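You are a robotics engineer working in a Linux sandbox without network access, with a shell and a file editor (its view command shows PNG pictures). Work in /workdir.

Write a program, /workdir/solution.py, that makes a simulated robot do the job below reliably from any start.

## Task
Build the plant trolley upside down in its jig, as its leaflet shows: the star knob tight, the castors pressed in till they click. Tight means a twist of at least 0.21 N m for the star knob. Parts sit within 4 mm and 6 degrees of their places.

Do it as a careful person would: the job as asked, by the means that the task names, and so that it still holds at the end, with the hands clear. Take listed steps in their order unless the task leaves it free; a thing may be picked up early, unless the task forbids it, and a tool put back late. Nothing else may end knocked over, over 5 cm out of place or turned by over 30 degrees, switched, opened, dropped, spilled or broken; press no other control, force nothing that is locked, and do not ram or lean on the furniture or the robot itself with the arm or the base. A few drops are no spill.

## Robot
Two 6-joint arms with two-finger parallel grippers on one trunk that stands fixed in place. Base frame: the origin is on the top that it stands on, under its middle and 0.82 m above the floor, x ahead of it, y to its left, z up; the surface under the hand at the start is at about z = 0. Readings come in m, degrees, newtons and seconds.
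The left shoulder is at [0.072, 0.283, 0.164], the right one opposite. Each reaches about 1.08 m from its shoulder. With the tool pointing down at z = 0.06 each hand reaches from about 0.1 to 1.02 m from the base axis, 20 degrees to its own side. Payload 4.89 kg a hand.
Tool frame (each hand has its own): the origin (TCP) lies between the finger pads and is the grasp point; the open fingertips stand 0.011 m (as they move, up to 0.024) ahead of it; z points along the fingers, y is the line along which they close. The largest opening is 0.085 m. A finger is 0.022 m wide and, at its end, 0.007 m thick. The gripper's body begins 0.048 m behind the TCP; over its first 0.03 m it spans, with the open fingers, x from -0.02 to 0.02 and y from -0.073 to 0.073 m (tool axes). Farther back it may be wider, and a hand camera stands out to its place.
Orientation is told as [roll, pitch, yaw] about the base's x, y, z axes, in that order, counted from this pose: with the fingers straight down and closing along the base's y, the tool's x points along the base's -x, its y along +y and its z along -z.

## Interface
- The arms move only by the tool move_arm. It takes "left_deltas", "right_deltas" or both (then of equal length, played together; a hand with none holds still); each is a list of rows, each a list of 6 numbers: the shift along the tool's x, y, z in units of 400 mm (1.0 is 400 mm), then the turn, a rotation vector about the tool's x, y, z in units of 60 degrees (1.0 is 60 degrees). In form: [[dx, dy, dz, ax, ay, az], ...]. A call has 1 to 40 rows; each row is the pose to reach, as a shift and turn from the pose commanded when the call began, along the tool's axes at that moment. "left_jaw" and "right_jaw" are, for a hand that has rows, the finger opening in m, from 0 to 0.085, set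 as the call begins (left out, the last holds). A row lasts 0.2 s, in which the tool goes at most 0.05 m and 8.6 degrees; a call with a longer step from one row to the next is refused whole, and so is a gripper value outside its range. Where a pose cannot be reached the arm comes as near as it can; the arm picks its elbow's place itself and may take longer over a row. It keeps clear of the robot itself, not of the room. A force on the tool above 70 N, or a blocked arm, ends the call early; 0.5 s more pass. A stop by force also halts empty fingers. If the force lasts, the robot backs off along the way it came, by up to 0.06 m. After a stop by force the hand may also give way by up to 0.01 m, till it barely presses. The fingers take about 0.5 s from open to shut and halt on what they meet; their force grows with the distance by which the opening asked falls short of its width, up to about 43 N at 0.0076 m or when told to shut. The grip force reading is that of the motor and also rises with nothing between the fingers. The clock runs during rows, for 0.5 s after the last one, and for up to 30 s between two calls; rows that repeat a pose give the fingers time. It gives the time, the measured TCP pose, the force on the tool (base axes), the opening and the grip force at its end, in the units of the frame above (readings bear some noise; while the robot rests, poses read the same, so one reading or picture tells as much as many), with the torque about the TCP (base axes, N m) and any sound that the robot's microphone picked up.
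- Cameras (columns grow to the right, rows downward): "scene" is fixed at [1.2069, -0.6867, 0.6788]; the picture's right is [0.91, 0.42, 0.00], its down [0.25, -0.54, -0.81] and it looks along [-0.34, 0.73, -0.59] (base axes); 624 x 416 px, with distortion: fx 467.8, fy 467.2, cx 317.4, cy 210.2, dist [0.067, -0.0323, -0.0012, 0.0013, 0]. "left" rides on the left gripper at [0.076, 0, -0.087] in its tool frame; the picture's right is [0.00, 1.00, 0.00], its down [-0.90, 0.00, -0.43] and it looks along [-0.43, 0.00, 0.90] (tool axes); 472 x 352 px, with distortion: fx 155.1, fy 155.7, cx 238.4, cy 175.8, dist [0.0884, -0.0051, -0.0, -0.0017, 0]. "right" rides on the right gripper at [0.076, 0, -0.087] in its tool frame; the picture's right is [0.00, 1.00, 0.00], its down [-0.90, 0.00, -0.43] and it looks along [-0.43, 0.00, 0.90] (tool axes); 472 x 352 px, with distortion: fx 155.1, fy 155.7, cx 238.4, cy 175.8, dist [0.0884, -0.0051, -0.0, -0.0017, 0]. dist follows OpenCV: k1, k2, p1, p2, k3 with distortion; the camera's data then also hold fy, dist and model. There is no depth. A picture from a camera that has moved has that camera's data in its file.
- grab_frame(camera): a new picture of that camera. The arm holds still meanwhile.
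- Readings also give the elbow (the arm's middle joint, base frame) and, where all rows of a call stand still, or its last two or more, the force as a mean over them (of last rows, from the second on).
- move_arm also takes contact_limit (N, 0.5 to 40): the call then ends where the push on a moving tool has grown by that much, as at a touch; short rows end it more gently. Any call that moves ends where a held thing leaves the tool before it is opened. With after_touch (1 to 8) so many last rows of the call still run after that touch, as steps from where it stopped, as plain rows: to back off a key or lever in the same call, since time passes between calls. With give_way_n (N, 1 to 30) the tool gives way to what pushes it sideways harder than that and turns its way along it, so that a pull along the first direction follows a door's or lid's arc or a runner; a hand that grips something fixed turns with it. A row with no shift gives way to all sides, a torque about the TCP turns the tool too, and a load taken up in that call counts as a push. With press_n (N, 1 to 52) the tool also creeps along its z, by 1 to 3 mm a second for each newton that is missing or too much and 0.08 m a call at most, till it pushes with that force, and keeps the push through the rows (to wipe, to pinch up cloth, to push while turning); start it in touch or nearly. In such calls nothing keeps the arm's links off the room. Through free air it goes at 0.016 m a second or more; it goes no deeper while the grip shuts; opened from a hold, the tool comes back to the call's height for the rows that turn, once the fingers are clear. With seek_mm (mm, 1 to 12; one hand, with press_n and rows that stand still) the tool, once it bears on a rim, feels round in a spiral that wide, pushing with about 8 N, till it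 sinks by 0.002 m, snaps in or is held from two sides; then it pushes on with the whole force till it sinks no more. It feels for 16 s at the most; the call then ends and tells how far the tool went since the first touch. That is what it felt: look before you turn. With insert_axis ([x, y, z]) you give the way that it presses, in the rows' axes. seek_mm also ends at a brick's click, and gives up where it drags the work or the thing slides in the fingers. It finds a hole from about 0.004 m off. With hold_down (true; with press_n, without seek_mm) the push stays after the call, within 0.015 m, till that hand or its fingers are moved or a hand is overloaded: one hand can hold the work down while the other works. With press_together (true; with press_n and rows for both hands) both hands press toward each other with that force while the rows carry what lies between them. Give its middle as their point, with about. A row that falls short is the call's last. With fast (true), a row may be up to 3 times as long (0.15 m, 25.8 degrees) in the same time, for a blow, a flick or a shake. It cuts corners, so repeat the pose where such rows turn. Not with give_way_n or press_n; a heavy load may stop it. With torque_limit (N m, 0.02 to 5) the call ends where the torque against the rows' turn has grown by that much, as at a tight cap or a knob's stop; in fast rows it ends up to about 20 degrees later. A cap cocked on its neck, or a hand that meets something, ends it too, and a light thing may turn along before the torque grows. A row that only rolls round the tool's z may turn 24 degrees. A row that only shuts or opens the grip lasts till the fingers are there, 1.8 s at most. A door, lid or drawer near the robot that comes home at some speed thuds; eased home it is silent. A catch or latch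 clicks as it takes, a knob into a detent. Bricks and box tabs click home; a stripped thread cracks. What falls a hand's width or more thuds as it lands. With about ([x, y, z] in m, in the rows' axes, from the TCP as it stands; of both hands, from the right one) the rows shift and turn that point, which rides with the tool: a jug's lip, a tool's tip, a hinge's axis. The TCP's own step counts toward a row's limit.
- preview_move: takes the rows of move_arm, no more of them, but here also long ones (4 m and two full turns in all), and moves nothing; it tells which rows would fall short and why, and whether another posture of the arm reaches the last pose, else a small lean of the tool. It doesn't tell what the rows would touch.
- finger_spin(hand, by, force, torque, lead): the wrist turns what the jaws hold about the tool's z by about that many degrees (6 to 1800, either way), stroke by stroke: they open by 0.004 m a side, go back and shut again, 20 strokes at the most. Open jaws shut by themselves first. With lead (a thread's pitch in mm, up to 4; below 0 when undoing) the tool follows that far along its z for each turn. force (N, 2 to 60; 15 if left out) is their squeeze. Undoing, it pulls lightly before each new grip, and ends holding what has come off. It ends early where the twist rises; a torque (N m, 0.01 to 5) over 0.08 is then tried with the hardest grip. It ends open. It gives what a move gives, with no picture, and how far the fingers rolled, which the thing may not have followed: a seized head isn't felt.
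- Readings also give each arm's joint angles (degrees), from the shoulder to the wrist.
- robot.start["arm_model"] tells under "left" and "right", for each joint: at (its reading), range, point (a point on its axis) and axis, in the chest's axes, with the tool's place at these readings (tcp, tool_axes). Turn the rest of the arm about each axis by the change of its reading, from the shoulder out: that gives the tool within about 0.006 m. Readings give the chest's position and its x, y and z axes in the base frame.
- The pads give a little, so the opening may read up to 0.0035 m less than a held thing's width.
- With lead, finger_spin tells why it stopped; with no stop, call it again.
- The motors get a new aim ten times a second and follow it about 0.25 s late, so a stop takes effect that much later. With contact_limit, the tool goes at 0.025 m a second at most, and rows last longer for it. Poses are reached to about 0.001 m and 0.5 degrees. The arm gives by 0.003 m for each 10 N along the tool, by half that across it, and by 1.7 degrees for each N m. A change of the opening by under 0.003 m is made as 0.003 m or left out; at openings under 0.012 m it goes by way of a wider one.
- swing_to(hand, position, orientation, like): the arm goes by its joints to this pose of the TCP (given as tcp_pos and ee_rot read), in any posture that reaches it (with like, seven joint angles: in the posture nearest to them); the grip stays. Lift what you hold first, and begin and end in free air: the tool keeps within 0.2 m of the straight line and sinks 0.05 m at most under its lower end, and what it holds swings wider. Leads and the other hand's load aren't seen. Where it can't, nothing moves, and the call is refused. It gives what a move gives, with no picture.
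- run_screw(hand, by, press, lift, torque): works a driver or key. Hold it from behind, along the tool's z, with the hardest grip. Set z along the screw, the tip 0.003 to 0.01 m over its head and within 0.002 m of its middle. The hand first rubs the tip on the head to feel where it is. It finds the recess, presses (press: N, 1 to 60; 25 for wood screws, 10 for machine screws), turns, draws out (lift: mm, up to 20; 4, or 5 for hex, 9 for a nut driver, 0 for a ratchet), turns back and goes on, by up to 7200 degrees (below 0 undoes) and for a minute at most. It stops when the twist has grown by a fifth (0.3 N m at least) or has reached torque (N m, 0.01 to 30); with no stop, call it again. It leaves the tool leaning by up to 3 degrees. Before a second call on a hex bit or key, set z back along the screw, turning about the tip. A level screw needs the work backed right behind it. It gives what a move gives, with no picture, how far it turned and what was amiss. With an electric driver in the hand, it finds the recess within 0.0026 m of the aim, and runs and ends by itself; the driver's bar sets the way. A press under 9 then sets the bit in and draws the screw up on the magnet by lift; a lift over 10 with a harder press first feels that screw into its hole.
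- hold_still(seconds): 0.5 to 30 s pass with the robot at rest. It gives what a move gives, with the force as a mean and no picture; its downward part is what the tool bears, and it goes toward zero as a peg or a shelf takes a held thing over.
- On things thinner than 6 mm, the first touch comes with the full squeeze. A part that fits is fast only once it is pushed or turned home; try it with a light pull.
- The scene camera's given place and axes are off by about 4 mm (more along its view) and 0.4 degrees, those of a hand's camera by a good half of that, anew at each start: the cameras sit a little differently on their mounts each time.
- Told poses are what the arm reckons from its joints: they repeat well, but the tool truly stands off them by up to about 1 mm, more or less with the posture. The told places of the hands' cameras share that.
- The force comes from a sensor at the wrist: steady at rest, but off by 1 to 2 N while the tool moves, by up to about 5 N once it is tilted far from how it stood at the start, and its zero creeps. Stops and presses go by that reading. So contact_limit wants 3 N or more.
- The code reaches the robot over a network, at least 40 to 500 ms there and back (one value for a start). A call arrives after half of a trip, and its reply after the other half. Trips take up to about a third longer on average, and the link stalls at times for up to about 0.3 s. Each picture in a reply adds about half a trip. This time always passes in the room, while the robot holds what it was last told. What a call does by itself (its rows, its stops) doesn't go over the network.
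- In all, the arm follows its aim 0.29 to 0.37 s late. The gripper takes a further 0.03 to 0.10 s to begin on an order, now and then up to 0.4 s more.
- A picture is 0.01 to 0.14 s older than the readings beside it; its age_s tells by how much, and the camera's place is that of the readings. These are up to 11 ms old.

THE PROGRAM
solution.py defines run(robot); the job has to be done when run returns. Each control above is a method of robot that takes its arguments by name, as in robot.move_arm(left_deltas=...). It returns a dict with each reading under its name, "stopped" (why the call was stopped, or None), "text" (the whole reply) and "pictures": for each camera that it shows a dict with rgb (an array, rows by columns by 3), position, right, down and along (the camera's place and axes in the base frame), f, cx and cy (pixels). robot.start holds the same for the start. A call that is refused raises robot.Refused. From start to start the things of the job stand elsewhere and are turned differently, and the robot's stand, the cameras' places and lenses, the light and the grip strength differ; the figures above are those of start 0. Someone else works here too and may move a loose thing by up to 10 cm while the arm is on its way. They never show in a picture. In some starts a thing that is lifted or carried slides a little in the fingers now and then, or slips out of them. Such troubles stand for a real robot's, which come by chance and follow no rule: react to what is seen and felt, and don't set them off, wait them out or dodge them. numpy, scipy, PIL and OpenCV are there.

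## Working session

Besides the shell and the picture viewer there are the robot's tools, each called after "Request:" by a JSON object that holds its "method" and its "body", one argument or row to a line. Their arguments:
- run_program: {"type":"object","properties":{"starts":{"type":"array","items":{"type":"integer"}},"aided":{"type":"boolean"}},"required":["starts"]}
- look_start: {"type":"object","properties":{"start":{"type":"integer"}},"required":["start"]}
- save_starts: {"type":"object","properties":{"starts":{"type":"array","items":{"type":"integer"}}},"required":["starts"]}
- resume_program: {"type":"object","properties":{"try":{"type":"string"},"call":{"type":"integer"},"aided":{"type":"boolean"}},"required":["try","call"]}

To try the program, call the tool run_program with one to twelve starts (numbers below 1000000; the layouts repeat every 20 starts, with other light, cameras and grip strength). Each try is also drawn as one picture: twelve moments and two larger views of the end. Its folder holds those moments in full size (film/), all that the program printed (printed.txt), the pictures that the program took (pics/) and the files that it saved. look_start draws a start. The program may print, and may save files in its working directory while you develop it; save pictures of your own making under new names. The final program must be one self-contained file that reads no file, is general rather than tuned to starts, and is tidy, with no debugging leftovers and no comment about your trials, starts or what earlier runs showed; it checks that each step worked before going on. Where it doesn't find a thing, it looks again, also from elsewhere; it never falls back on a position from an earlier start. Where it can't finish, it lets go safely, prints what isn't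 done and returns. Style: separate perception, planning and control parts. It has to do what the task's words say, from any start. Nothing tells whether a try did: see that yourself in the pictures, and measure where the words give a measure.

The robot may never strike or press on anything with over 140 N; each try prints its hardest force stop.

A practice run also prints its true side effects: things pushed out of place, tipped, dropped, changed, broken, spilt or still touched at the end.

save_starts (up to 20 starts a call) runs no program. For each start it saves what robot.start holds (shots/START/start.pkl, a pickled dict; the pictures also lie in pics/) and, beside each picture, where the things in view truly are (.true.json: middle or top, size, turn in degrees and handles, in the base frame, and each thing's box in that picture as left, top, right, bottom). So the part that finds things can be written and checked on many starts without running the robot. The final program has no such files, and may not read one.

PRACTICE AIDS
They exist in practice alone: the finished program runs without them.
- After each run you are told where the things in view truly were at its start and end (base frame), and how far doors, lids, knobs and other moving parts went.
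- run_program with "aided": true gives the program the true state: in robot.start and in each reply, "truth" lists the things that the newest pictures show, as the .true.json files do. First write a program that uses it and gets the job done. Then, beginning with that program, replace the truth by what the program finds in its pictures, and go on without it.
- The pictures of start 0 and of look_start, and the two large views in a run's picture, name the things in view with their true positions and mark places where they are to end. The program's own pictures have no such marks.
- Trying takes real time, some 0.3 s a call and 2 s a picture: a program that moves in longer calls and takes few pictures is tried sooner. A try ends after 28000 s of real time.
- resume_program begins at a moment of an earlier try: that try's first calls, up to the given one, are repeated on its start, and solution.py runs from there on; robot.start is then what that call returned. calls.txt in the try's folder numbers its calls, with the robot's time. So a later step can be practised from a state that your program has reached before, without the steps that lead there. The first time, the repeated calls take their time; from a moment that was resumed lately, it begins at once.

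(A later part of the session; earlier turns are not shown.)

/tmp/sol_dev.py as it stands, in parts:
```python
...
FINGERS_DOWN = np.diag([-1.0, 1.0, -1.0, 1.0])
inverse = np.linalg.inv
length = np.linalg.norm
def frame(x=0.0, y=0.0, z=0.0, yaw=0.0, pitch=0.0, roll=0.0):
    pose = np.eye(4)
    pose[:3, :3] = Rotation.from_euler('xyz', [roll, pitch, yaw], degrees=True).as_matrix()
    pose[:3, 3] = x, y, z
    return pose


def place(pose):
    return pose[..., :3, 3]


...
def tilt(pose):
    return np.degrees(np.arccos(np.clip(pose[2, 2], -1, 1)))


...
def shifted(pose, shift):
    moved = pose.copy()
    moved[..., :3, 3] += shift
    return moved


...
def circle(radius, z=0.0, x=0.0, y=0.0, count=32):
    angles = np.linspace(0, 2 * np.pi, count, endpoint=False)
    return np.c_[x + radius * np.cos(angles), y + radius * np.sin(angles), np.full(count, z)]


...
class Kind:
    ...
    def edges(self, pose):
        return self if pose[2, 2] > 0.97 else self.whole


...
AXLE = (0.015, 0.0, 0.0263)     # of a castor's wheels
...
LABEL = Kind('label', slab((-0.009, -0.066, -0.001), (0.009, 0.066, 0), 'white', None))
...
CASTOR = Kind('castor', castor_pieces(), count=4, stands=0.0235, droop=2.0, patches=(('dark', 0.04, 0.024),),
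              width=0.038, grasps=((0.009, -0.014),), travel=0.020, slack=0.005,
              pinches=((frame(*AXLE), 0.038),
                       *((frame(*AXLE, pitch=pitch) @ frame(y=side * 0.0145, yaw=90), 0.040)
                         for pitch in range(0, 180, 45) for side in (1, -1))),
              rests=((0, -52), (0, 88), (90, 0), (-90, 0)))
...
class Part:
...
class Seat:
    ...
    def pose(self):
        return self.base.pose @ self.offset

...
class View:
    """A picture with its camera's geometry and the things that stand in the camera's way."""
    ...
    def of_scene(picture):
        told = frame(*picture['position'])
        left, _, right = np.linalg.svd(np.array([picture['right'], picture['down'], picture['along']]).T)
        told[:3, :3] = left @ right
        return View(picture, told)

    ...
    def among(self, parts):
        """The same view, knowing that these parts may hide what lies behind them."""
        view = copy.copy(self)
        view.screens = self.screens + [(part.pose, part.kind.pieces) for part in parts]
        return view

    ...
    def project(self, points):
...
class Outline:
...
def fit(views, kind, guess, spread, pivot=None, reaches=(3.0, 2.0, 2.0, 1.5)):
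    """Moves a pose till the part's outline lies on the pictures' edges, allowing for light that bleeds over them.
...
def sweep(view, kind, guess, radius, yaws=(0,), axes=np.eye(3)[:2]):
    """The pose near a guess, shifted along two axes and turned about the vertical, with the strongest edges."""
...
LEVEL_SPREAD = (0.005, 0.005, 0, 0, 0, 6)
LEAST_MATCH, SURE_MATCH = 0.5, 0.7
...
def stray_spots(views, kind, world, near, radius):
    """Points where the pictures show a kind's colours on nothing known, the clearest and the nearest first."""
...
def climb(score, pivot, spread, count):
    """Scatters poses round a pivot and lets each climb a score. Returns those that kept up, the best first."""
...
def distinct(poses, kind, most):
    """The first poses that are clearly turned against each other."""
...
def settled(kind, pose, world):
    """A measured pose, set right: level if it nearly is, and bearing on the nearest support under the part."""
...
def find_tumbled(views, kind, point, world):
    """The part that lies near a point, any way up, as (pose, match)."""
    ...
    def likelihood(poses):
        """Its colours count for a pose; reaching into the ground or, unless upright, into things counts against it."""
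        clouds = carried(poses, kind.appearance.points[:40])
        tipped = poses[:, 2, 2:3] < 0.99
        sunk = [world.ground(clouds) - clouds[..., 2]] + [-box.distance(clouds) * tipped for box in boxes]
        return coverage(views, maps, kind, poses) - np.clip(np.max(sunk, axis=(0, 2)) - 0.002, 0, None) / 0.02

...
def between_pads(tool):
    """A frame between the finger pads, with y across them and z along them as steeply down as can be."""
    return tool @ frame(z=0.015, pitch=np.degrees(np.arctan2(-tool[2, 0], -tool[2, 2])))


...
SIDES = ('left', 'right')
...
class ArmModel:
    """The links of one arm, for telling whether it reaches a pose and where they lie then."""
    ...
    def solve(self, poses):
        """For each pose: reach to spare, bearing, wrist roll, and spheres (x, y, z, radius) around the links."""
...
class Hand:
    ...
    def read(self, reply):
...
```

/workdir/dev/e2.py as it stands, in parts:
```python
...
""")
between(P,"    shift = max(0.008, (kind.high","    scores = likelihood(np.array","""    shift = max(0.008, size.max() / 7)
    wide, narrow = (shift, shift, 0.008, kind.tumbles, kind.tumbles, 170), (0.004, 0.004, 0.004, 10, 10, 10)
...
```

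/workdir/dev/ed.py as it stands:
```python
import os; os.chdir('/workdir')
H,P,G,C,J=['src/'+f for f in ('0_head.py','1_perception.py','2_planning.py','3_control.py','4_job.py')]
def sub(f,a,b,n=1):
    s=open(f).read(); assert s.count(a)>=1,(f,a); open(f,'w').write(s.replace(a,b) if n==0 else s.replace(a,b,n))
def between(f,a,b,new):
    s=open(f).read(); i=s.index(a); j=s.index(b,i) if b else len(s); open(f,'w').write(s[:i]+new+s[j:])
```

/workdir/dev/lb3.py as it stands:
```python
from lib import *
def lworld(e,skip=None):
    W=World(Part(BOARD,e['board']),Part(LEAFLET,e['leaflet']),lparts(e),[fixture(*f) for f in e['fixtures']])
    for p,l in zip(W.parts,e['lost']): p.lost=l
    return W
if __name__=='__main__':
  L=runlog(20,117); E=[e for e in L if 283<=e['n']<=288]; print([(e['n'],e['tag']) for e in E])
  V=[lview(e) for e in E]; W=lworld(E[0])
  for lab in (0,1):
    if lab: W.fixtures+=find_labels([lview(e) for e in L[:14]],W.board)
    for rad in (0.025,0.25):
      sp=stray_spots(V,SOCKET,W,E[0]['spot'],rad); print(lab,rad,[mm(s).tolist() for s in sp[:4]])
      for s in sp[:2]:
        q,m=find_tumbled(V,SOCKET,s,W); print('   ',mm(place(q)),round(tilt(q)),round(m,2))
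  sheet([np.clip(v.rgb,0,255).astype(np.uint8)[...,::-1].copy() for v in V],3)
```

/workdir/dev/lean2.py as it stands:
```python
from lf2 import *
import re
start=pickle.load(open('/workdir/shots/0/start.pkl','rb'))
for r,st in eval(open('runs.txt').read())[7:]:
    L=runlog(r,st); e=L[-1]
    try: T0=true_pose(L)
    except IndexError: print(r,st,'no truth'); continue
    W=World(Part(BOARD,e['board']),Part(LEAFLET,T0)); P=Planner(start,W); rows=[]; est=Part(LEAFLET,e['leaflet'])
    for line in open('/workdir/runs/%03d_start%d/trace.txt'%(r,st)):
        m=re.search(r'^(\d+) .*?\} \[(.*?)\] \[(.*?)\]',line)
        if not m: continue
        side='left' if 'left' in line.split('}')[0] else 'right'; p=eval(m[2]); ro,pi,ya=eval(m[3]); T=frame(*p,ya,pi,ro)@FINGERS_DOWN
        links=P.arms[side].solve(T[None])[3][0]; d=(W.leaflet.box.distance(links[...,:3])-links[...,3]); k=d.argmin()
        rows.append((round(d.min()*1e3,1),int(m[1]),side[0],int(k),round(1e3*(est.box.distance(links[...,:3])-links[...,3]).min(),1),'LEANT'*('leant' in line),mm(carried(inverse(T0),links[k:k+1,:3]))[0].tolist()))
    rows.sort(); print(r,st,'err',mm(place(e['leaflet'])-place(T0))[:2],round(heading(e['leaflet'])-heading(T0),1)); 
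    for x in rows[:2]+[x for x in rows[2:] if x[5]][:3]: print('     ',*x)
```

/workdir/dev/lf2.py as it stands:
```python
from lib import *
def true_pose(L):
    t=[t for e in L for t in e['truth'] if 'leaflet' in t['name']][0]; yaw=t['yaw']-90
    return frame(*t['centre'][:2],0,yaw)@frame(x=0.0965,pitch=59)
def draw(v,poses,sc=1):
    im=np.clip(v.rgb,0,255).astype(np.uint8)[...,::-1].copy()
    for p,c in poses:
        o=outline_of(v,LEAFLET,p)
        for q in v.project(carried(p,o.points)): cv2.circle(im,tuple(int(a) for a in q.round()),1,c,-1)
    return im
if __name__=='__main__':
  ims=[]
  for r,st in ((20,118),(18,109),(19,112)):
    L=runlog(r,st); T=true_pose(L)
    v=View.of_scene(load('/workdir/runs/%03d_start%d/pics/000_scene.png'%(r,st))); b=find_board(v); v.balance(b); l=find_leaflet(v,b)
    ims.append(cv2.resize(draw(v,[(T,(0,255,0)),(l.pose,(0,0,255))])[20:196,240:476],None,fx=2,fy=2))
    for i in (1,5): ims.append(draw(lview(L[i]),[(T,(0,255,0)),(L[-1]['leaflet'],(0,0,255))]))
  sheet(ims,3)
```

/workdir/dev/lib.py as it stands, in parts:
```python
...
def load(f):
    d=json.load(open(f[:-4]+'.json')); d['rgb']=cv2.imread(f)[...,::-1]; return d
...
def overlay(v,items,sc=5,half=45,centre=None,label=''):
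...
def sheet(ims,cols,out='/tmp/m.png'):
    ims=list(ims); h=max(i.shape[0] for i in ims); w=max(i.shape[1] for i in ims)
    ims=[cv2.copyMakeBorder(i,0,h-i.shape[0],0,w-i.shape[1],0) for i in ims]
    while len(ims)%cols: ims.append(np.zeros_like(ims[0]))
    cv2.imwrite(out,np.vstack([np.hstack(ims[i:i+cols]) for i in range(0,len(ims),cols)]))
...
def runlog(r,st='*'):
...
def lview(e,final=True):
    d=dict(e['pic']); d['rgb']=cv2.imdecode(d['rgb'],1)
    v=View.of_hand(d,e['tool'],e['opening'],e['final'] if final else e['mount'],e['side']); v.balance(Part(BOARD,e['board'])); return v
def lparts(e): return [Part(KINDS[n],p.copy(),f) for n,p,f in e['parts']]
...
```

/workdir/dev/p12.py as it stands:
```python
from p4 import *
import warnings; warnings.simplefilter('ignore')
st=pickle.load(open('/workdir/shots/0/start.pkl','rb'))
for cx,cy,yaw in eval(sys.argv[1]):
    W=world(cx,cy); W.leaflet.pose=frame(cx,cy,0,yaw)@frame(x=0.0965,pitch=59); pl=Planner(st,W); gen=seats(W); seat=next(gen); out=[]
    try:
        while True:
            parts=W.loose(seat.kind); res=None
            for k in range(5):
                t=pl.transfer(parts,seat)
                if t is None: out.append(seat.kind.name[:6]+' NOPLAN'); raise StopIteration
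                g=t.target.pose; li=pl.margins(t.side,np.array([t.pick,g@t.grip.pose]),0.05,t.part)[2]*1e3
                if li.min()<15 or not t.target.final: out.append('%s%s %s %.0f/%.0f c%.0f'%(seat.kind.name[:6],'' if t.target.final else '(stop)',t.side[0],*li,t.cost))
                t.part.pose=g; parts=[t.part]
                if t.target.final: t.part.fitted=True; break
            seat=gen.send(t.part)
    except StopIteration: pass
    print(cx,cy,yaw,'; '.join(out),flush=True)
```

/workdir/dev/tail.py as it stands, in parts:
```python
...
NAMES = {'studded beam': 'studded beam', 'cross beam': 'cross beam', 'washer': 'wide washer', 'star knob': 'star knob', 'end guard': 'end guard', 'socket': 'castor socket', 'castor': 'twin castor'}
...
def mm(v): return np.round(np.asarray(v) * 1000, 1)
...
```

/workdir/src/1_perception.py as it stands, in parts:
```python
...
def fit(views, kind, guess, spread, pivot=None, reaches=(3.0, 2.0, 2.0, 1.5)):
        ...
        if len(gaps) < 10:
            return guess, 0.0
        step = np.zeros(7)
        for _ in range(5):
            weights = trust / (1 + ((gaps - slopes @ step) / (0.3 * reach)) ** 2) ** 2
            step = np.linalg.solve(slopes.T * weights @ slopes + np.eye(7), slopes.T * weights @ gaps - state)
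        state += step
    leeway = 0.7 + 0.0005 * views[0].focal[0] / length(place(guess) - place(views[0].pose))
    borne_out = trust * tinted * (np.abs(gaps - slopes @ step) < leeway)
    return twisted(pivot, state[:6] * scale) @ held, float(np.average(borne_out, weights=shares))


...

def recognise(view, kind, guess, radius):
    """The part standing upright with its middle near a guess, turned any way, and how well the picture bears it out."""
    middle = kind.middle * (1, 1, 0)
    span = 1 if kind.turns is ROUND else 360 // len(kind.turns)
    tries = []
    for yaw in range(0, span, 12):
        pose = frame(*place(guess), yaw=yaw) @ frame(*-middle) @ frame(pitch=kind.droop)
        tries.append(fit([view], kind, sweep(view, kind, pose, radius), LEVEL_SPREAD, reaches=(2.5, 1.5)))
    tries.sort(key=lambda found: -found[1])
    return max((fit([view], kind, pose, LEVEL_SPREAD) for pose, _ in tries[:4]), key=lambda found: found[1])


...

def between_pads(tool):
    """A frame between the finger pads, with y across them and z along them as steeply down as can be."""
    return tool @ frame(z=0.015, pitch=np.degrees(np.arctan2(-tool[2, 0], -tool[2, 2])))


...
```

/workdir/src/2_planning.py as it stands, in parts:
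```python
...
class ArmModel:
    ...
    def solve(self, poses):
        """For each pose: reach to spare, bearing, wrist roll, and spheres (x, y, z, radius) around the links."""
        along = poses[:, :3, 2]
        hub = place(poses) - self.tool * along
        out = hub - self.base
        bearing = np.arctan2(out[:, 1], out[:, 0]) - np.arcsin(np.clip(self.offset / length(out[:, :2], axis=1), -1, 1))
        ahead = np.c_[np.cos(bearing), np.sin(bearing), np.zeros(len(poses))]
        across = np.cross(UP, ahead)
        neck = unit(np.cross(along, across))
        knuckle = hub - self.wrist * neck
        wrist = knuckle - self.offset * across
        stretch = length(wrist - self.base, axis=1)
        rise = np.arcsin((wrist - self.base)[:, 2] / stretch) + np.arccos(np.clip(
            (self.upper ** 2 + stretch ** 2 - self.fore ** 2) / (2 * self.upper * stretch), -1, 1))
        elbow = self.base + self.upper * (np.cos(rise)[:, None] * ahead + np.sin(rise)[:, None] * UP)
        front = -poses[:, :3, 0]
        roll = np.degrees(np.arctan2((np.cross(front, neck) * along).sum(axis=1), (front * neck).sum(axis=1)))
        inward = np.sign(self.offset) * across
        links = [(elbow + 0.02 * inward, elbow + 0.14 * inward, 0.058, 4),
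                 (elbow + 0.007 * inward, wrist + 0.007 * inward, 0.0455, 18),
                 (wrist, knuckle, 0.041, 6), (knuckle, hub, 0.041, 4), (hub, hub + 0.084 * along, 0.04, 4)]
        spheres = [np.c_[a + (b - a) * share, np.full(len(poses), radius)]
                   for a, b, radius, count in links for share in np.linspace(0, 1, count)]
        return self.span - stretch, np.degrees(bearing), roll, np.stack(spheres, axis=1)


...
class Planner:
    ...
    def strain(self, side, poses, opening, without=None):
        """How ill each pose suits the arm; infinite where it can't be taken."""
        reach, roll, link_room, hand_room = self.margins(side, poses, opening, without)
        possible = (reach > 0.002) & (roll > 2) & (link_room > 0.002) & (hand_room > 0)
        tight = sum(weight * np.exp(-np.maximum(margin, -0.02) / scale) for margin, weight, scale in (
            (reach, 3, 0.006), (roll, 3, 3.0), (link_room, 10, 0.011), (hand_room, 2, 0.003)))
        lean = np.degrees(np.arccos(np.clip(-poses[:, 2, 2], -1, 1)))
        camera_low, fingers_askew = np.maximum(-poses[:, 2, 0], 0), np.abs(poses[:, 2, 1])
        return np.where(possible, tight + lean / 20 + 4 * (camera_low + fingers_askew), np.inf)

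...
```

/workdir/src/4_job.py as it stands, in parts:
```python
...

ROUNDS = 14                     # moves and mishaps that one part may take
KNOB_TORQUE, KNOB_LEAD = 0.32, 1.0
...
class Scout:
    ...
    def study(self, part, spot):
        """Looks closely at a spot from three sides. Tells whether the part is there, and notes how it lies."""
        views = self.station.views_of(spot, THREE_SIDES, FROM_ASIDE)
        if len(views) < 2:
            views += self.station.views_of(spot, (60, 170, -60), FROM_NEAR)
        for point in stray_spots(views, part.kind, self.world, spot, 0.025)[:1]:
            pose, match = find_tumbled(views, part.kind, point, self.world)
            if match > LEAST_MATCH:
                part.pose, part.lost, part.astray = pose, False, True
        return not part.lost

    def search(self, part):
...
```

```bash
cd /workdir/dev; python3 - <<'E'
s=open('runs.txt').read().strip(); open('runs.txt','w').write(s[:-1]+','+','.join('(22,%d)'%k for k in range(127,133))+']')
E
sed -i 's/read())\[7:\]/read())[int(sys.argv[1]):]/' lean2.py; python3 lean2.py 26; grep board ../runs/022_*/log.txt; grep -A12 "plan end guard left .* -> seat .97" ../runs/02[12]_start*/log.txt | grep plan.*97 | cut -c1-200
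```

```text
22 127 err [-3.3 -0.1] 0.1
      9.8 200 l 8 10.7  [-349.5, 201.2, 37.7]
      12.5 201 l 8 13.2  [-353.3, 201.4, 37.5]
22 128 err [ 0. -2.] -0.2
      10.5 50 r 11 10.6  [-342.9, -214.4, 44.3]
      10.6 49 r 11 10.8  [-343.1, -214.5, 44.3]
22 129 err [-1.9  0.5] 0.4
      7.8 175 l 9 8.9  [-342.4, 183.8, 41.5]
      9.6 178 l 9 10.7  [-345.7, 184.0, 41.1]
22 130 err [-2.   0.3] -0.5
      14.3 367 l 9 14.1  [-338.9, 224.3, 49.8]
      15.0 368 l 9 14.8  [-341.0, 224.1, 49.4]
22 131 err [-2.6  0.5] -0.4
      0.8 231 l 8 0.5 LEANT [-330.3, 230.6, 35.6]
      2.1 234 l 8 1.7 LEANT [-334.4, 230.2, 34.8]
      2.5 233 l 8 2.1 LEANT [-334.9, 230.2, 35.0]
      3.2 232 l 8 2.8 LEANT [-335.8, 230.5, 35.2]
      6.7 230 l 8 6.3 LEANT [-338.8, 230.5, 37.6]
22 132 err [-1.9 -0.8] -0.3
      11.1 272 l 8 11.2  [-349.4, 234.6, 31.1]
      12.0 273 l 9 12.5  [-336.0, 229.6, 46.9]
../runs/022_start127/log.txt:[34 80] board [854.9  89.4  12. ] leaflet [662.2 101.9   0. ] 0.1
../runs/022_start128/log.txt:[34 81] board [854.   90.2  12. ] leaflet [675.5  43.    0. ] -0.2
../runs/022_start129/log.txt:[34 90] board [854.8  90.1  12. ] leaflet [671.6 109.1   0. ] -1.6
../runs/022_start130/log.txt:[58 153] board [854.5  90.2  12. ] leaflet [668.5  75.3   0. ] -0.5
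../runs/022_start131/log.txt:[34 90] board [854.1  90.2  12. ] leaflet [675.9  77.9   0. ] 1.6
../runs/022_start132/log.txt:[34 81] board [854.6  90.2  12. ] leaflet [675.6  68.2   0. ] -0.3
../runs/021_start122/log.txt:[109 429] == plan end guard left [751.7  14.8  30. ] yaw -120 tilt 0 cost 8.4 plain lean 23 -> seat [970.   89.2  39. ] yaw -0 tilt 0 0s
../runs/021_start125/log.txt:[110 411] == plan end guard left [752.9 -12.9  30. ] yaw -120 tilt 0 cost 9.9 plain lean 23 -> seat [970.3  88.3  39. ] yaw -0 tilt 0 0s
../runs/022_start129/log.txt:[159 542] == plan end guard left [751.5  12.9  30. ] yaw -120 tilt 0 cost 10.6 plain lean 23 -> seat [970.3  92.7  39. ] yaw 1 tilt 0 0s
../runs/022_start130/log.txt:[352 983] == plan end guard left [751.6 -36.2  30. ] yaw -120 tilt 0 cost 9.9 plain lean 23 -> seat [970.8  91.8  39. ] yaw 1 tilt 0 0s
../runs/022_start131/log.txt:[214 690] == plan end guard left [790.9 -26.4  30. ] yaw -138 tilt 0 cost 24.0 plain lean 23 -> seat [970.6  89.7  39. ] yaw -0 tilt 0 0s
```

```bash
cd /workdir/dev; cat > arm2.py <<'E'
from lib import *
import re
start=pickle.load(open('/workdir/shots/0/start.pkl','rb'))
print(sorted(os.listdir('/workdir/runs/022_start131/film')), os.listdir('/workdir/runs/022_start131/pics')[:3])
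a=ArmModel(start,'left'); print(a.upper,a.fore,a.offset,a.wrist,a.tool)
ims=[]
for s in (0,8):
    st=pickle.load(open('/workdir/shots/%d/start.pkl'%s,'rb')); v=View.of_scene(st['pictures']['scene']); sc=2
    im=cv2.resize(np.asarray(st['pictures']['scene']['rgb'])[...,::-1].copy(),None,fx=sc,fy=sc,interpolation=cv2.INTER_CUBIC)
    for side in SIDES:
        ro,pi,ya=st[side+'_ee_rot']; T=frame(*st[side+'_tcp_pos'],ya,pi,ro)@FINGERS_DOWN
        for k,sp in enumerate(ArmModel(st,side).solve(T[None])[3][0]):
            c=v.project(sp[None,:3])[0]; r=sp[3]*v.focal[0]/((sp[:3]-place(v.pose))@v.pose[:3,2])
            if k%2==0: cv2.circle(im,tuple(int(x) for x in (c+0.5)*sc),int(r*sc),(0,0,255) if k==8 else (0,255,0),1)
    ims.append(im[:500])
sheet(ims,1)
E
python3 arm2.py
```

```text
['00_0s.png', '01_27s.png', '02_86s.png', '03_147s.png', '04_213s.png', '05_269s.png', '06_385s.png', '07_581s.png', '08_802s.png', '09_990s.png', '10_1311s.png', '11_1450s.png'] ['221_right.png', '265_left.png', '352_right.json']
0.424994119496032 0.39193781461020805 -0.13403671144587034 0.09996756599640808 0.24210735
```

View /workdir/runs/022_start131/film.png

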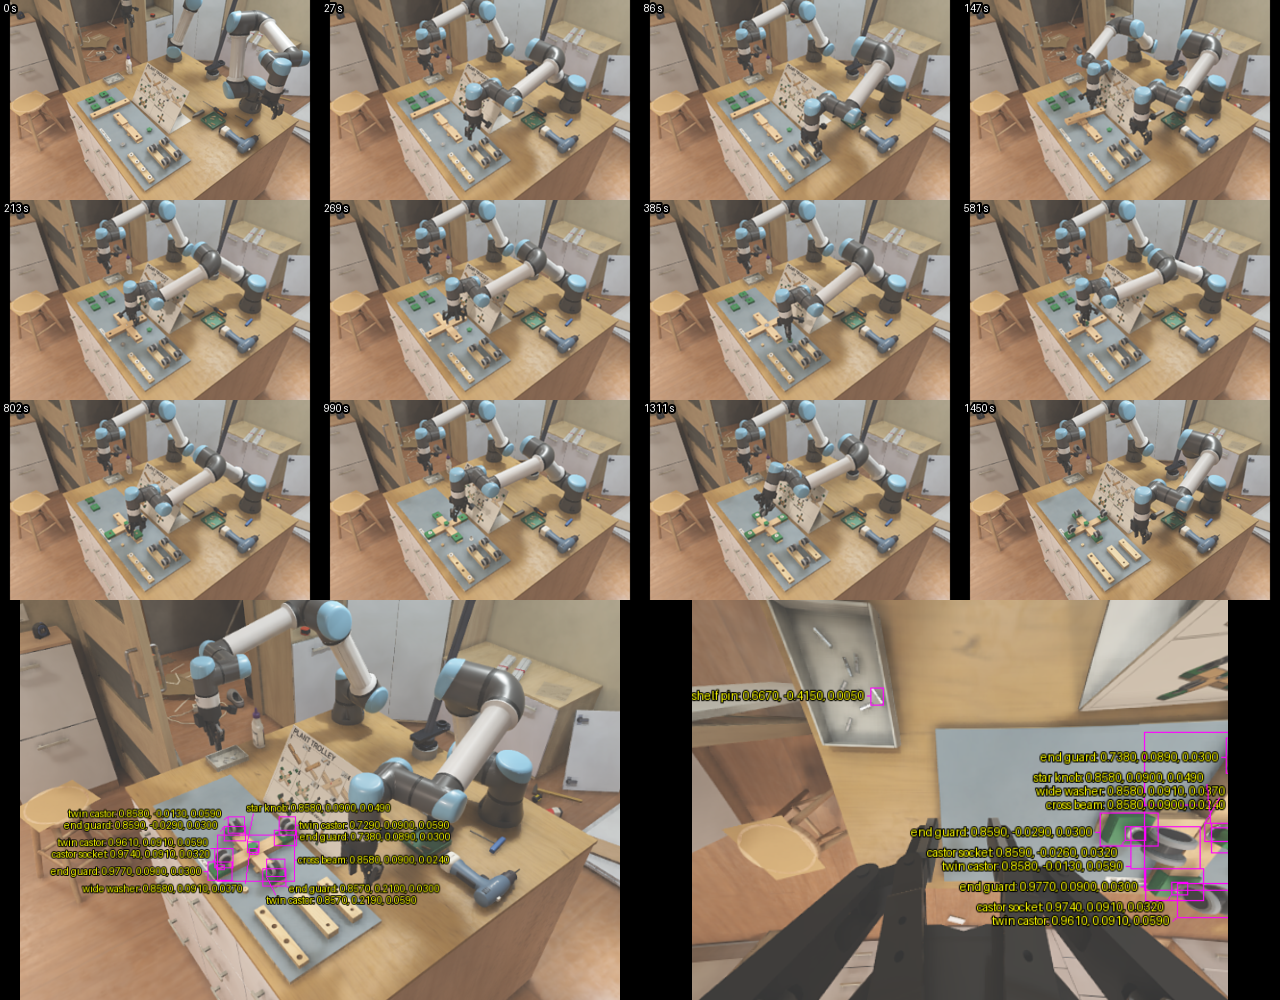

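```bash
cd /workdir/dev; python3 - <<'E'
from ed import *
sub(G,"""                 (elbow + 0.007 * inward, wrist + 0.007 * inward, 0.0455, 18),
""","""                 (elbow + 0.007 * inward, housing + 0.007 * inward, 0.052, 5),
                 (housing + 0.007 * inward, wrist + 0.007 * inward, 0.0455, 14),
""")
sub(G,"        inward = np.sign(self.offset) * across\n","        inward, housing = np.sign(self.offset) * across, elbow + 0.235 * (wrist - elbow)\n")
sub(G,"(link_room, 10, 0.011)","(link_room, 20, 0.007)")
E
python3 p12.py "[(0.593,0.137,1),(0.593,0.04,-3),(0.593,0.09,2),(0.579,0.078,2),(0.57,0.1,0),(0.569,0.05,2)]" & sleep 5; python3 p12.py "[(0.58,0.046,0),(0.571,0.102,-1),(0.593,0.06,2),(0.593,0.11,-2),(0.58,0.137,-2),(0.585,0.1,2)]"; wait
```

```text
0.593 0.137 1 end gu(stop) r 97/73 c16; end gu l 45/8 c12; end gu(stop) r 97/73 c5; socket l 95/12 c10
0.58 0.046 0 cross  r 75/12 c5; end gu(stop) r 97/62 c11; end gu(stop) r 97/62 c5
0.593 0.04 -3 cross  r 73/12 c6; end gu(stop) r 97/60 c11; end gu(stop) r 97/60 c5
0.571 0.102 -1 end gu(stop) r 97/96 c15; end gu l 46/10 c11; end gu(stop) r 97/91 c5
0.593 0.09 2 end gu(stop) r 97/72 c15; end gu l 47/9 c11; end gu(stop) r 97/72 c5
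0.593 0.06 2 cross  r 58/7 c9; end gu(stop) r 97/58 c12; end gu(stop) r 97/58 c5
0.579 0.078 2 end gu(stop) r 97/76 c14; end gu l 52/12 c10; end gu(stop) r 97/76 c5
0.593 0.11 -2 end gu(stop) r 97/80 c18; end gu l 39/5 c15; end gu(stop) r 97/81 c5
0.57 0.1 0 end gu(stop) r 97/95 c15; end gu l 47/10 c11; end gu(stop) r 97/88 c5
0.58 0.137 -2 end gu(stop) r 97/93 c15; end gu l 47/9 c11; end gu(stop) r 97/92 c5; socket l 95/13 c9
0.569 0.05 2 cross  r 79/13 c5; end gu(stop) r 97/65 c10; end gu(stop) r 97/65 c5
0.585 0.1 2 end gu(stop) r 97/78 c15; end gu l 49/10 c11; end gu(stop) r 97/78 c5
```

```bash
cd /workdir/dev; cat > s17.py <<'E'
from lb3 import *
L=runlog(22,127); ims=[]
def tp(e,near):
    return min([t for t in e['truth'] if t['name']=='twin castor'],key=lambda t:length(np.array(t['centre'])-near))
for ns in ((500,502,504,507),(548,550,552,527),(591,593,595,598),(643,645,647,649)):
    for n in ns:
        e=min(L,key=lambda e:abs(e['n']-n)); last=[x for x in L if x['n']>e['n'] and x['tag']=='pick' or x is e and x['tag']=='pick'][0]
        p=lparts(last)[last['part']]; ims.append(overlay(lview(e),[(CASTOR.whole,p.pose)],sc=3,half=52,label='%d %s'%(e['n'],e['tag'])))
sheet(ims,4)
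E
python3 s17.py
```

```text
(no output)
```

View /tmp/m.png

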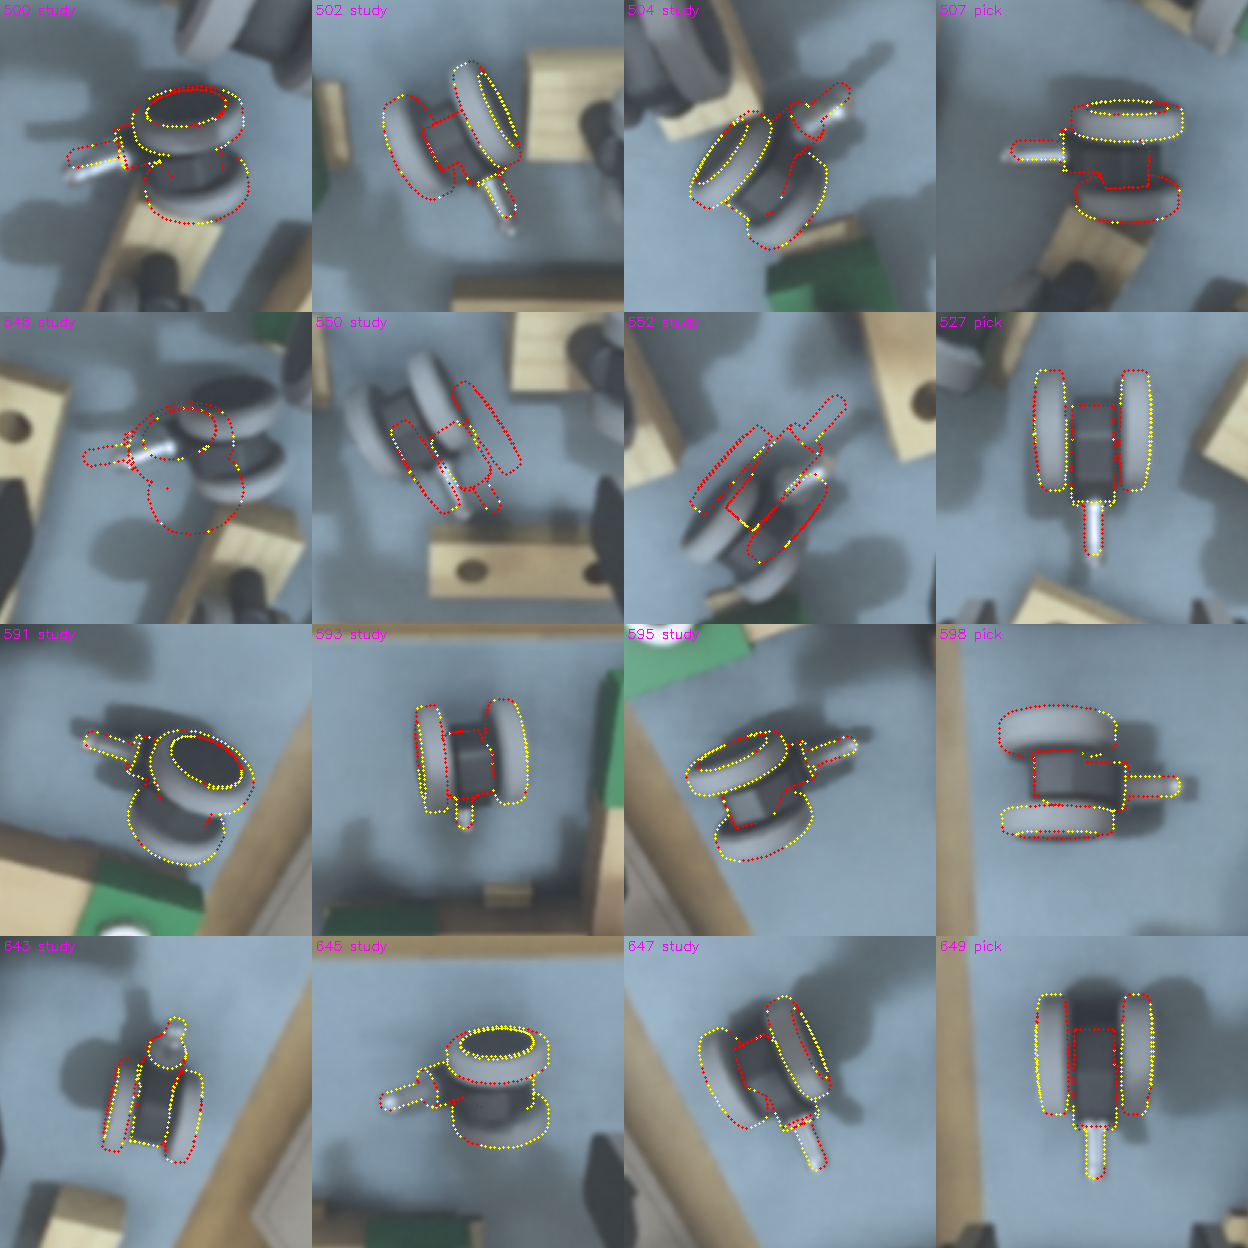

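```bash
cd /workdir/dev; cat > tb.py <<'E'
from lb3 import *
import warnings; warnings.simplefilter('ignore')
RUNS=[x for x in eval(open('/workdir/dev/runs.txt').read()) if x[0]>=18]
def groups(L):
    G=[]
    for e in L:
        if e['tag']=='study':
            if G and e['n']-G[-1][-1]['n']<=3 and np.allclose(e['spot'],G[-1][-1]['spot']): G[-1].append(e)
            else: G.append([e])
    return G
if __name__=='__main__':
  names=sys.argv[3:]; k=0
  for r,st in RUNS:
    L=runlog(r,st); labels=None
    for g in groups(L):
        e=g[0]; W=lworld(e); part=W.parts[e['part']]
        if part.kind.name.split()[-1] not in names: continue
        k+=1
        if k%int(sys.argv[2])!=int(sys.argv[1]): continue
        W.fixtures=[f for f in W.fixtures if f.kind.high[2]-f.kind.low[2]>0.003]+[Part(LABEL,frame(0.995,0.06,0.012),True)]
        V=[lview(x) for x in g]; sp=stray_spots(V,part.kind,W,e['spot'],0.025)
        if not sp: print(r,st,e['n'],part.kind.name,'no spot'); continue
        q,m=find_tumbled(V,part.kind,sp[0],W); c=Part(part.kind,q).middle
        ts=[t for x in g for t in x['truth'] if t['name']==NAMES[part.kind.name]]; t=min(ts,key=lambda t:length(np.array(t['centre'])-c))
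        print(r,st,e['n'],part.kind.name,'m %.2f err %.1f tilt %.0f/%d'%(m,1e3*length(np.array(t['centre'])-c),tilt(q),t['tilt']),flush=True)
E
cat > sg.py <<'E'
from lb3 import *
import collections
RUNS=[x for x in eval(open('/workdir/dev/runs.txt').read()) if x[0]>=18]
acc=collections.defaultdict(list); rng=np.random.default_rng(0)
for r,st in RUNS:
    for e in runlog(r,st):
        if e['tag']!='pick': continue
        W=lworld(e); p=W.parts[e['part']]
        if p.pose[2,2]>0.97: continue
        v=lview(e); w=v.among(W.near(p.middle,p)); k=p.kind.whole
        f=lambda q:fit([w],k,sweep(w,k,q,0.006),LEVEL_SPREAD)[1]
        t=min([length(np.array(t['centre'])-p.middle) for t in e['truth'] if t['name']==NAMES[p.kind.name]]+[1])
        near=max(f(shifted(p.pose,s)) for s in circle(0.016,count=6)); far=max(f(shifted(p.pose,s)) for s in circle(0.04,count=6))
        acc[p.kind.name].append('%.2f/%.2f/%.2f%s'%(f(p.pose),near,far,'(off %.0f)'%(t*1e3) if t>0.004 else ''))
for n,a in acc.items(): print(n,' '.join(sorted(a)))
E
export OMP_NUM_THREADS=1 OPENBLAS_NUM_THREADS=1; python3 sg.py & sleep 5; python3 tb.py 0 1 castor > /tmp/tb0.txt; wait; paste -sd'|' /tmp/tb0.txt | sed 's/ castor//g'
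```

```text
castor 0.41/0.37/0.27 0.43/0.40/0.23 0.45/0.45/0.25 0.46/0.37/0.22 0.46/0.45/0.22 0.48/0.42/0.27 0.48/0.43/0.30 0.48/0.44/0.14 0.50/0.39/0.18 0.53/0.42/0.17 0.55/0.33/0.28 0.55/0.35/0.31 0.56/0.44/0.33 0.57/0.37/0.27 0.57/0.48/0.31 0.59/0.62/0.29 0.72/0.33/0.20 0.76/0.49/0.29 0.77/0.34/0.32 0.83/0.34/0.25 0.85/0.34/0.31 0.86/0.32/0.35 0.86/0.38/0.22
cross beam 0.70/0.73/0.55(off 12) 0.76/0.74/0.54
star knob 0.63/0.69/0.00 0.71/0.27/0.03 0.74/0.41/0.00 0.76/0.77/0.00 0.81/0.16/0.07 0.96/0.16/0.00 0.99/0.16/0.00
end guard 0.99/0.39/0.26
socket 0.66/0.43/0.62 0.71/0.48/0.23 0.73/0.74/0.39 0.77/0.49/0.11 0.81/0.51/0.21 0.83/0.73/0.25 0.84/0.86/0.26 0.85/0.40/0.14 0.88/0.64/0.11 0.89/0.53/0.42(off 5) 0.90/0.63/0.35 0.92/0.42/0.24 0.92/0.52/0.46 0.93/0.61/0.29 0.94/0.63/0.11 0.96/0.43/0.20 0.97/0.51/0.31 0.97/0.55/0.13 0.98/0.63/0.38 0.98/0.68/0.14 0.98/0.68/0.16
washer 0.81/0.52/0.15 0.88/0.54/0.16
18 107 375 m 0.76 err 0.4 tilt 89/90|18 109 413 m 0.83 err 1.7 tilt 90/93|18 109 433 m 0.77 err 0.7 tilt 90/90|19 111 617 m 0.72 err 1.2 tilt 84/82|19 112 590 m 0.72 err 0.8 tilt 77/76|19 112 611 m 0.64 err 0.7 tilt 117/118|19 112 622 m 0.64 err 1.0 tilt 119/118|19 112 633 m 0.66 err 1.5 tilt 119/118|19 112 643 m 0.66 err 0.6 tilt 114/118|19 112 654 m 0.59 err 0.8 tilt 104/118|19 112 664 m 0.65 err 0.9 tilt 117/118|19 112 675 m 0.60 err 0.9 tilt 113/118|19 112 685 m 0.68 err 1.2 tilt 116/118|19 112 696 m 0.67 err 1.0 tilt 119/118|19 112 706 m 0.65 err 1.3 tilt 118/118|19 112 717 m 0.65 err 0.9 tilt 115/118|19 112 727 m 0.64 err 1.2 tilt 120/118|19 113 542 m 0.71 err 1.5 tilt 92/90|19 113 564 m 0.82 err 0.8 tilt 89/90|19 113 585 m 0.83 err 0.1 tilt 88/90|19 116 500 m 0.71 err 0.6 tilt 49/51|19 116 614 m 0.68 err 1.3 tilt 48/51|21 123 420 m 0.74 err 1.1 tilt 54/51|22 127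 500 m 0.56 err 1.4 tilt 102/118|22 127 510 m 0.57 err 1.3 tilt 111/118|22 127 521 m 0.61 err 1.1 tilt 102/118|22 127 530 m 0.59 err 1.1 tilt 106/118|22 127 539 m 0.58 err 1.0 tilt 106/118|22 127 548 m 0.67 err 0.6 tilt 117/118|22 127 559 m 0.53 err 1.1 tilt 90/90|22 127 580 m 0.60 err 1.1 tilt 88/90|22 127 591 m 0.59 err 1.2 tilt 87/90|22 127 602 m 0.53 err 1.6 tilt 95/90|22 127 610 m 0.61 err 0.9 tilt 89/90|22 127 621 m 0.57 err 0.8 tilt 106/118|22 127 643 m 0.69 err 0.6 tilt 117/118|22 130 731 m 0.74 err 0.7 tilt 51/51|22 130 753 m 0.71 err 1.3 tilt 51/51
```

```bash
cd /workdir/dev; python3 - <<'E'
from ed import *
between(P,"    shift = max(0.008, size.max() / 7)","def between_pads(",'''    def best_fit(guesses):
        spread, reaches = (0.004, 0.004, 0.004, 10, 10, 10), (4.0, 3.0, 2.0, 2.0, 1.5)
        found = [fit(views, kind.whole, guess, spread, guess @ inverse(centred), reaches) for guess in guesses]
        scores = likelihood(np.array([pose for pose, _ in found]))
        best = (scores + [match for _, match in found]).argmax()
        return found[best][0], found[best][1] * (scores[best] > 0.1)

    shift = max(0.008, size.max() / 7)
    scatter = (shift, shift, 0.008, kind.tumbles, kind.tumbles, 170)
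    swarm = climb(lambda poses: likelihood(poses @ centred), frame(*point), scatter, 1500)
    pose, match = best_fit(distinct(swarm @ centred, kind, 16))
    if kind is CASTOR:          # its wheels look the same however far it has rolled
        rolls = [frame(*AXLE, pitch=pitch) @ inverse(frame(*AXLE)) for pitch in range(-28, 29, 7)]
        pose, match = best_fit(pose @ np.array(rolls))
    return settled(kind, pose, world), match


''')
sub(P,"def recognise(",'''def borne_out(kind, pose, match):
    """Whether a match is good enough. A lying castor has faint edges: grey on blue and black on black."""
    return match > (0.38 if kind.edges(pose) is CASTOR.whole else LEAST_MATCH)


def recognise(''')
sub(P,"""    if match > LEAST_MATCH:
        part.pose = pose
    return match > LEAST_MATCH
""","""    there = borne_out(part.kind, pose, match)
    if there:
        part.pose = pose
    return there
""")
sub(P,"    borne_out = trust * tinted","    agreed = trust * tinted"); sub(P,"np.average(borne_out,","np.average(agreed,")
sub(J,"""            if match > LEAST_MATCH:
                part.pose, part.lost, part.astray""","""            if borne_out(part.kind, pose, match):
                part.pose, part.lost, part.astray""")
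sub(J,"ROUNDS = 14 ","ROUNDS = 24 ")
E
cat > tf.py <<'E'
from tb import *
out=[]
for r,st in RUNS[::2]:
    for g in groups(runlog(r,st))[:3]:
        e=g[0]; W=lworld(e)
        if W.parts[e['part']].kind is CASTOR: continue
        W.fixtures=[f for f in W.fixtures if f.kind.high[2]-f.kind.low[2]>0.003]+[Part(LABEL,frame(0.995,0.06,0.012),True)]
        V=[lview(x) for x in g]
        for s in stray_spots(V,CASTOR,W,e['spot'],0.025)[:2]:
            q,m=find_tumbled(V,CASTOR,s,W); print('%.2f'%m+('(%d/%d:%d %s)'%(r,st,e['n'],mm(s)) if m>0.3 else ''),end=' ',flush=True)
E
export OMP_NUM_THREADS=1 OPENBLAS_NUM_THREADS=1; timeout 550 python3 tf.py & sleep 5; timeout 550 python3 tb.py 0 1 castor > /tmp/tb1.txt; wait; echo; paste -sd'|' /tmp/tb1.txt | sed 's/ castor//g'
```

```text
0.00 0.00 0.00 0.00 0.00 0.00 0.00 0.00 0.00 0.00 0.00 0.00 0.00 0.00 0.00 0.30 0.00 0.00 0.00 0.00 0.00 0.00 0.00 0.00 0.00 0.00 0.00 0.00 0.00 0.00 0.00 0.00 0.00 0.00 0.00 0.00 0.00 0.00 0.00 0.00 0.00 
18 107 375 m 0.77 err 0.4 tilt 89/90|18 109 413 m 0.81 err 1.4 tilt 93/93|18 109 433 m 0.79 err 0.9 tilt 89/90|19 111 617 m 0.73 err 1.5 tilt 85/82|19 112 590 m 0.72 err 0.8 tilt 77/76|19 112 611 m 0.64 err 1.3 tilt 121/118|19 112 622 m 0.65 err 1.2 tilt 119/118|19 112 633 m 0.69 err 1.0 tilt 118/118|19 112 643 m 0.65 err 0.6 tilt 114/118|19 112 654 m 0.68 err 0.5 tilt 117/118|19 112 664 m 0.65 err 0.8 tilt 117/118|19 112 675 m 0.68 err 1.1 tilt 119/118|19 112 685 m 0.67 err 1.2 tilt 116/118|19 112 696 m 0.68 err 0.8 tilt 118/118|19 112 706 m 0.66 err 1.3 tilt 118/118|19 112 717 m 0.63 err 1.1 tilt 117/118|19 112 727 m 0.65 err 0.7 tilt 116/118|19 113 542 m 0.72 err 1.6 tilt 92/90|19 113 564 m 0.82 err 0.8 tilt 89/90|19 113 585 m 0.82 err 0.1 tilt 88/90|19 116 500 m 0.71 err 0.6 tilt 49/51|19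 116 614 m 0.68 err 1.2 tilt 48/51|21 123 420 m 0.73 err 1.0 tilt 54/51|22 127 500 m 0.60 err 0.9 tilt 117/118|22 127 510 m 0.59 err 1.1 tilt 117/118|22 127 521 m 0.68 err 0.8 tilt 116/118|22 127 530 m 0.63 err 0.8 tilt 116/118|22 127 539 m 0.65 err 0.6 tilt 116/118|22 127 548 m 0.67 err 0.6 tilt 116/118|22 127 559 m 0.53 err 1.1 tilt 90/90|22 127 580 m 0.62 err 1.0 tilt 88/90|22 127 591 m 0.61 err 1.1 tilt 87/90|22 127 602 m 0.62 err 1.0 tilt 88/90|22 127 610 m 0.62 err 0.9 tilt 88/90|22 127 621 m 0.60 err 1.1 tilt 118/118|22 127 643 m 0.66 err 0.6 tilt 114/118|22 130 731 m 0.75 err 0.7 tilt 51/51|22 130 753 m 0.69 err 1.1 tilt 52/51
```

```bash
cd /workdir && ./build.sh && python3 dev/unused.py; awk 'length>120' src/*.py | head; wc -l src/*.py solution.py; cat build.sh; ls dev runs | head -100
```

```text
1999 solution.py
once: ['__post_init__']
   473 src/0_head.py
   618 src/1_perception.py
   368 src/2_planning.py
   187 src/3_control.py
   353 src/4_job.py
  1999 solution.py
  3998 total
#!/bin/bash
# ./build.sh [tail files...]
cd /workdir; cat src/[0-9]_*.py "$@" > solution.py; python3 -m py_compile solution.py && wc -l solution.py
dev:
arm2.py
base.py
c0.npy
c1.py
c2.py
e1.py
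e2.py
e3.py
e4.py
e5.py
e6.py
ed.py
geo.py
held.py
kin.py
lb.py
lb2.py
lb3.py
lean.py
lean2.py
lf.py
lf2.py
lib.py
mont.py
p1.py
p10.py
p11.py
p12.py
p2.py
p3.py
p4.py
p5.py
p6.py
p7.py
p8.py
p9.py
q1.py
q10.py
q11.py
q12.py
q13.py
q2.py
q3.py
q4.py
q5.py
q6.py
q7.py
q8.py
q9.py
r1.py
r2.py
r3.py
r4.py
r5.py
r6.py
r7.py
r8.py
reg.py
runs.txt
s1.py
s10.py
s11.py
s12.py
s13.py
s14.py
s15.py
s16.py
s17.py
s2.py
s3.py
s4.py
s5.py
s6.py
s7.py
s8.py
s9.py
sg.py
show.py
sv.py
t1.py
t2.py
t3.py
t4.py
t5.py
tail.py
tail_drop.py
tail_inj.py
tail_survey.py
tb.py
tf.py
unused.py

runs:
002_start1
003_start0
004_start0
005_start0
006_start0
007_start0
```

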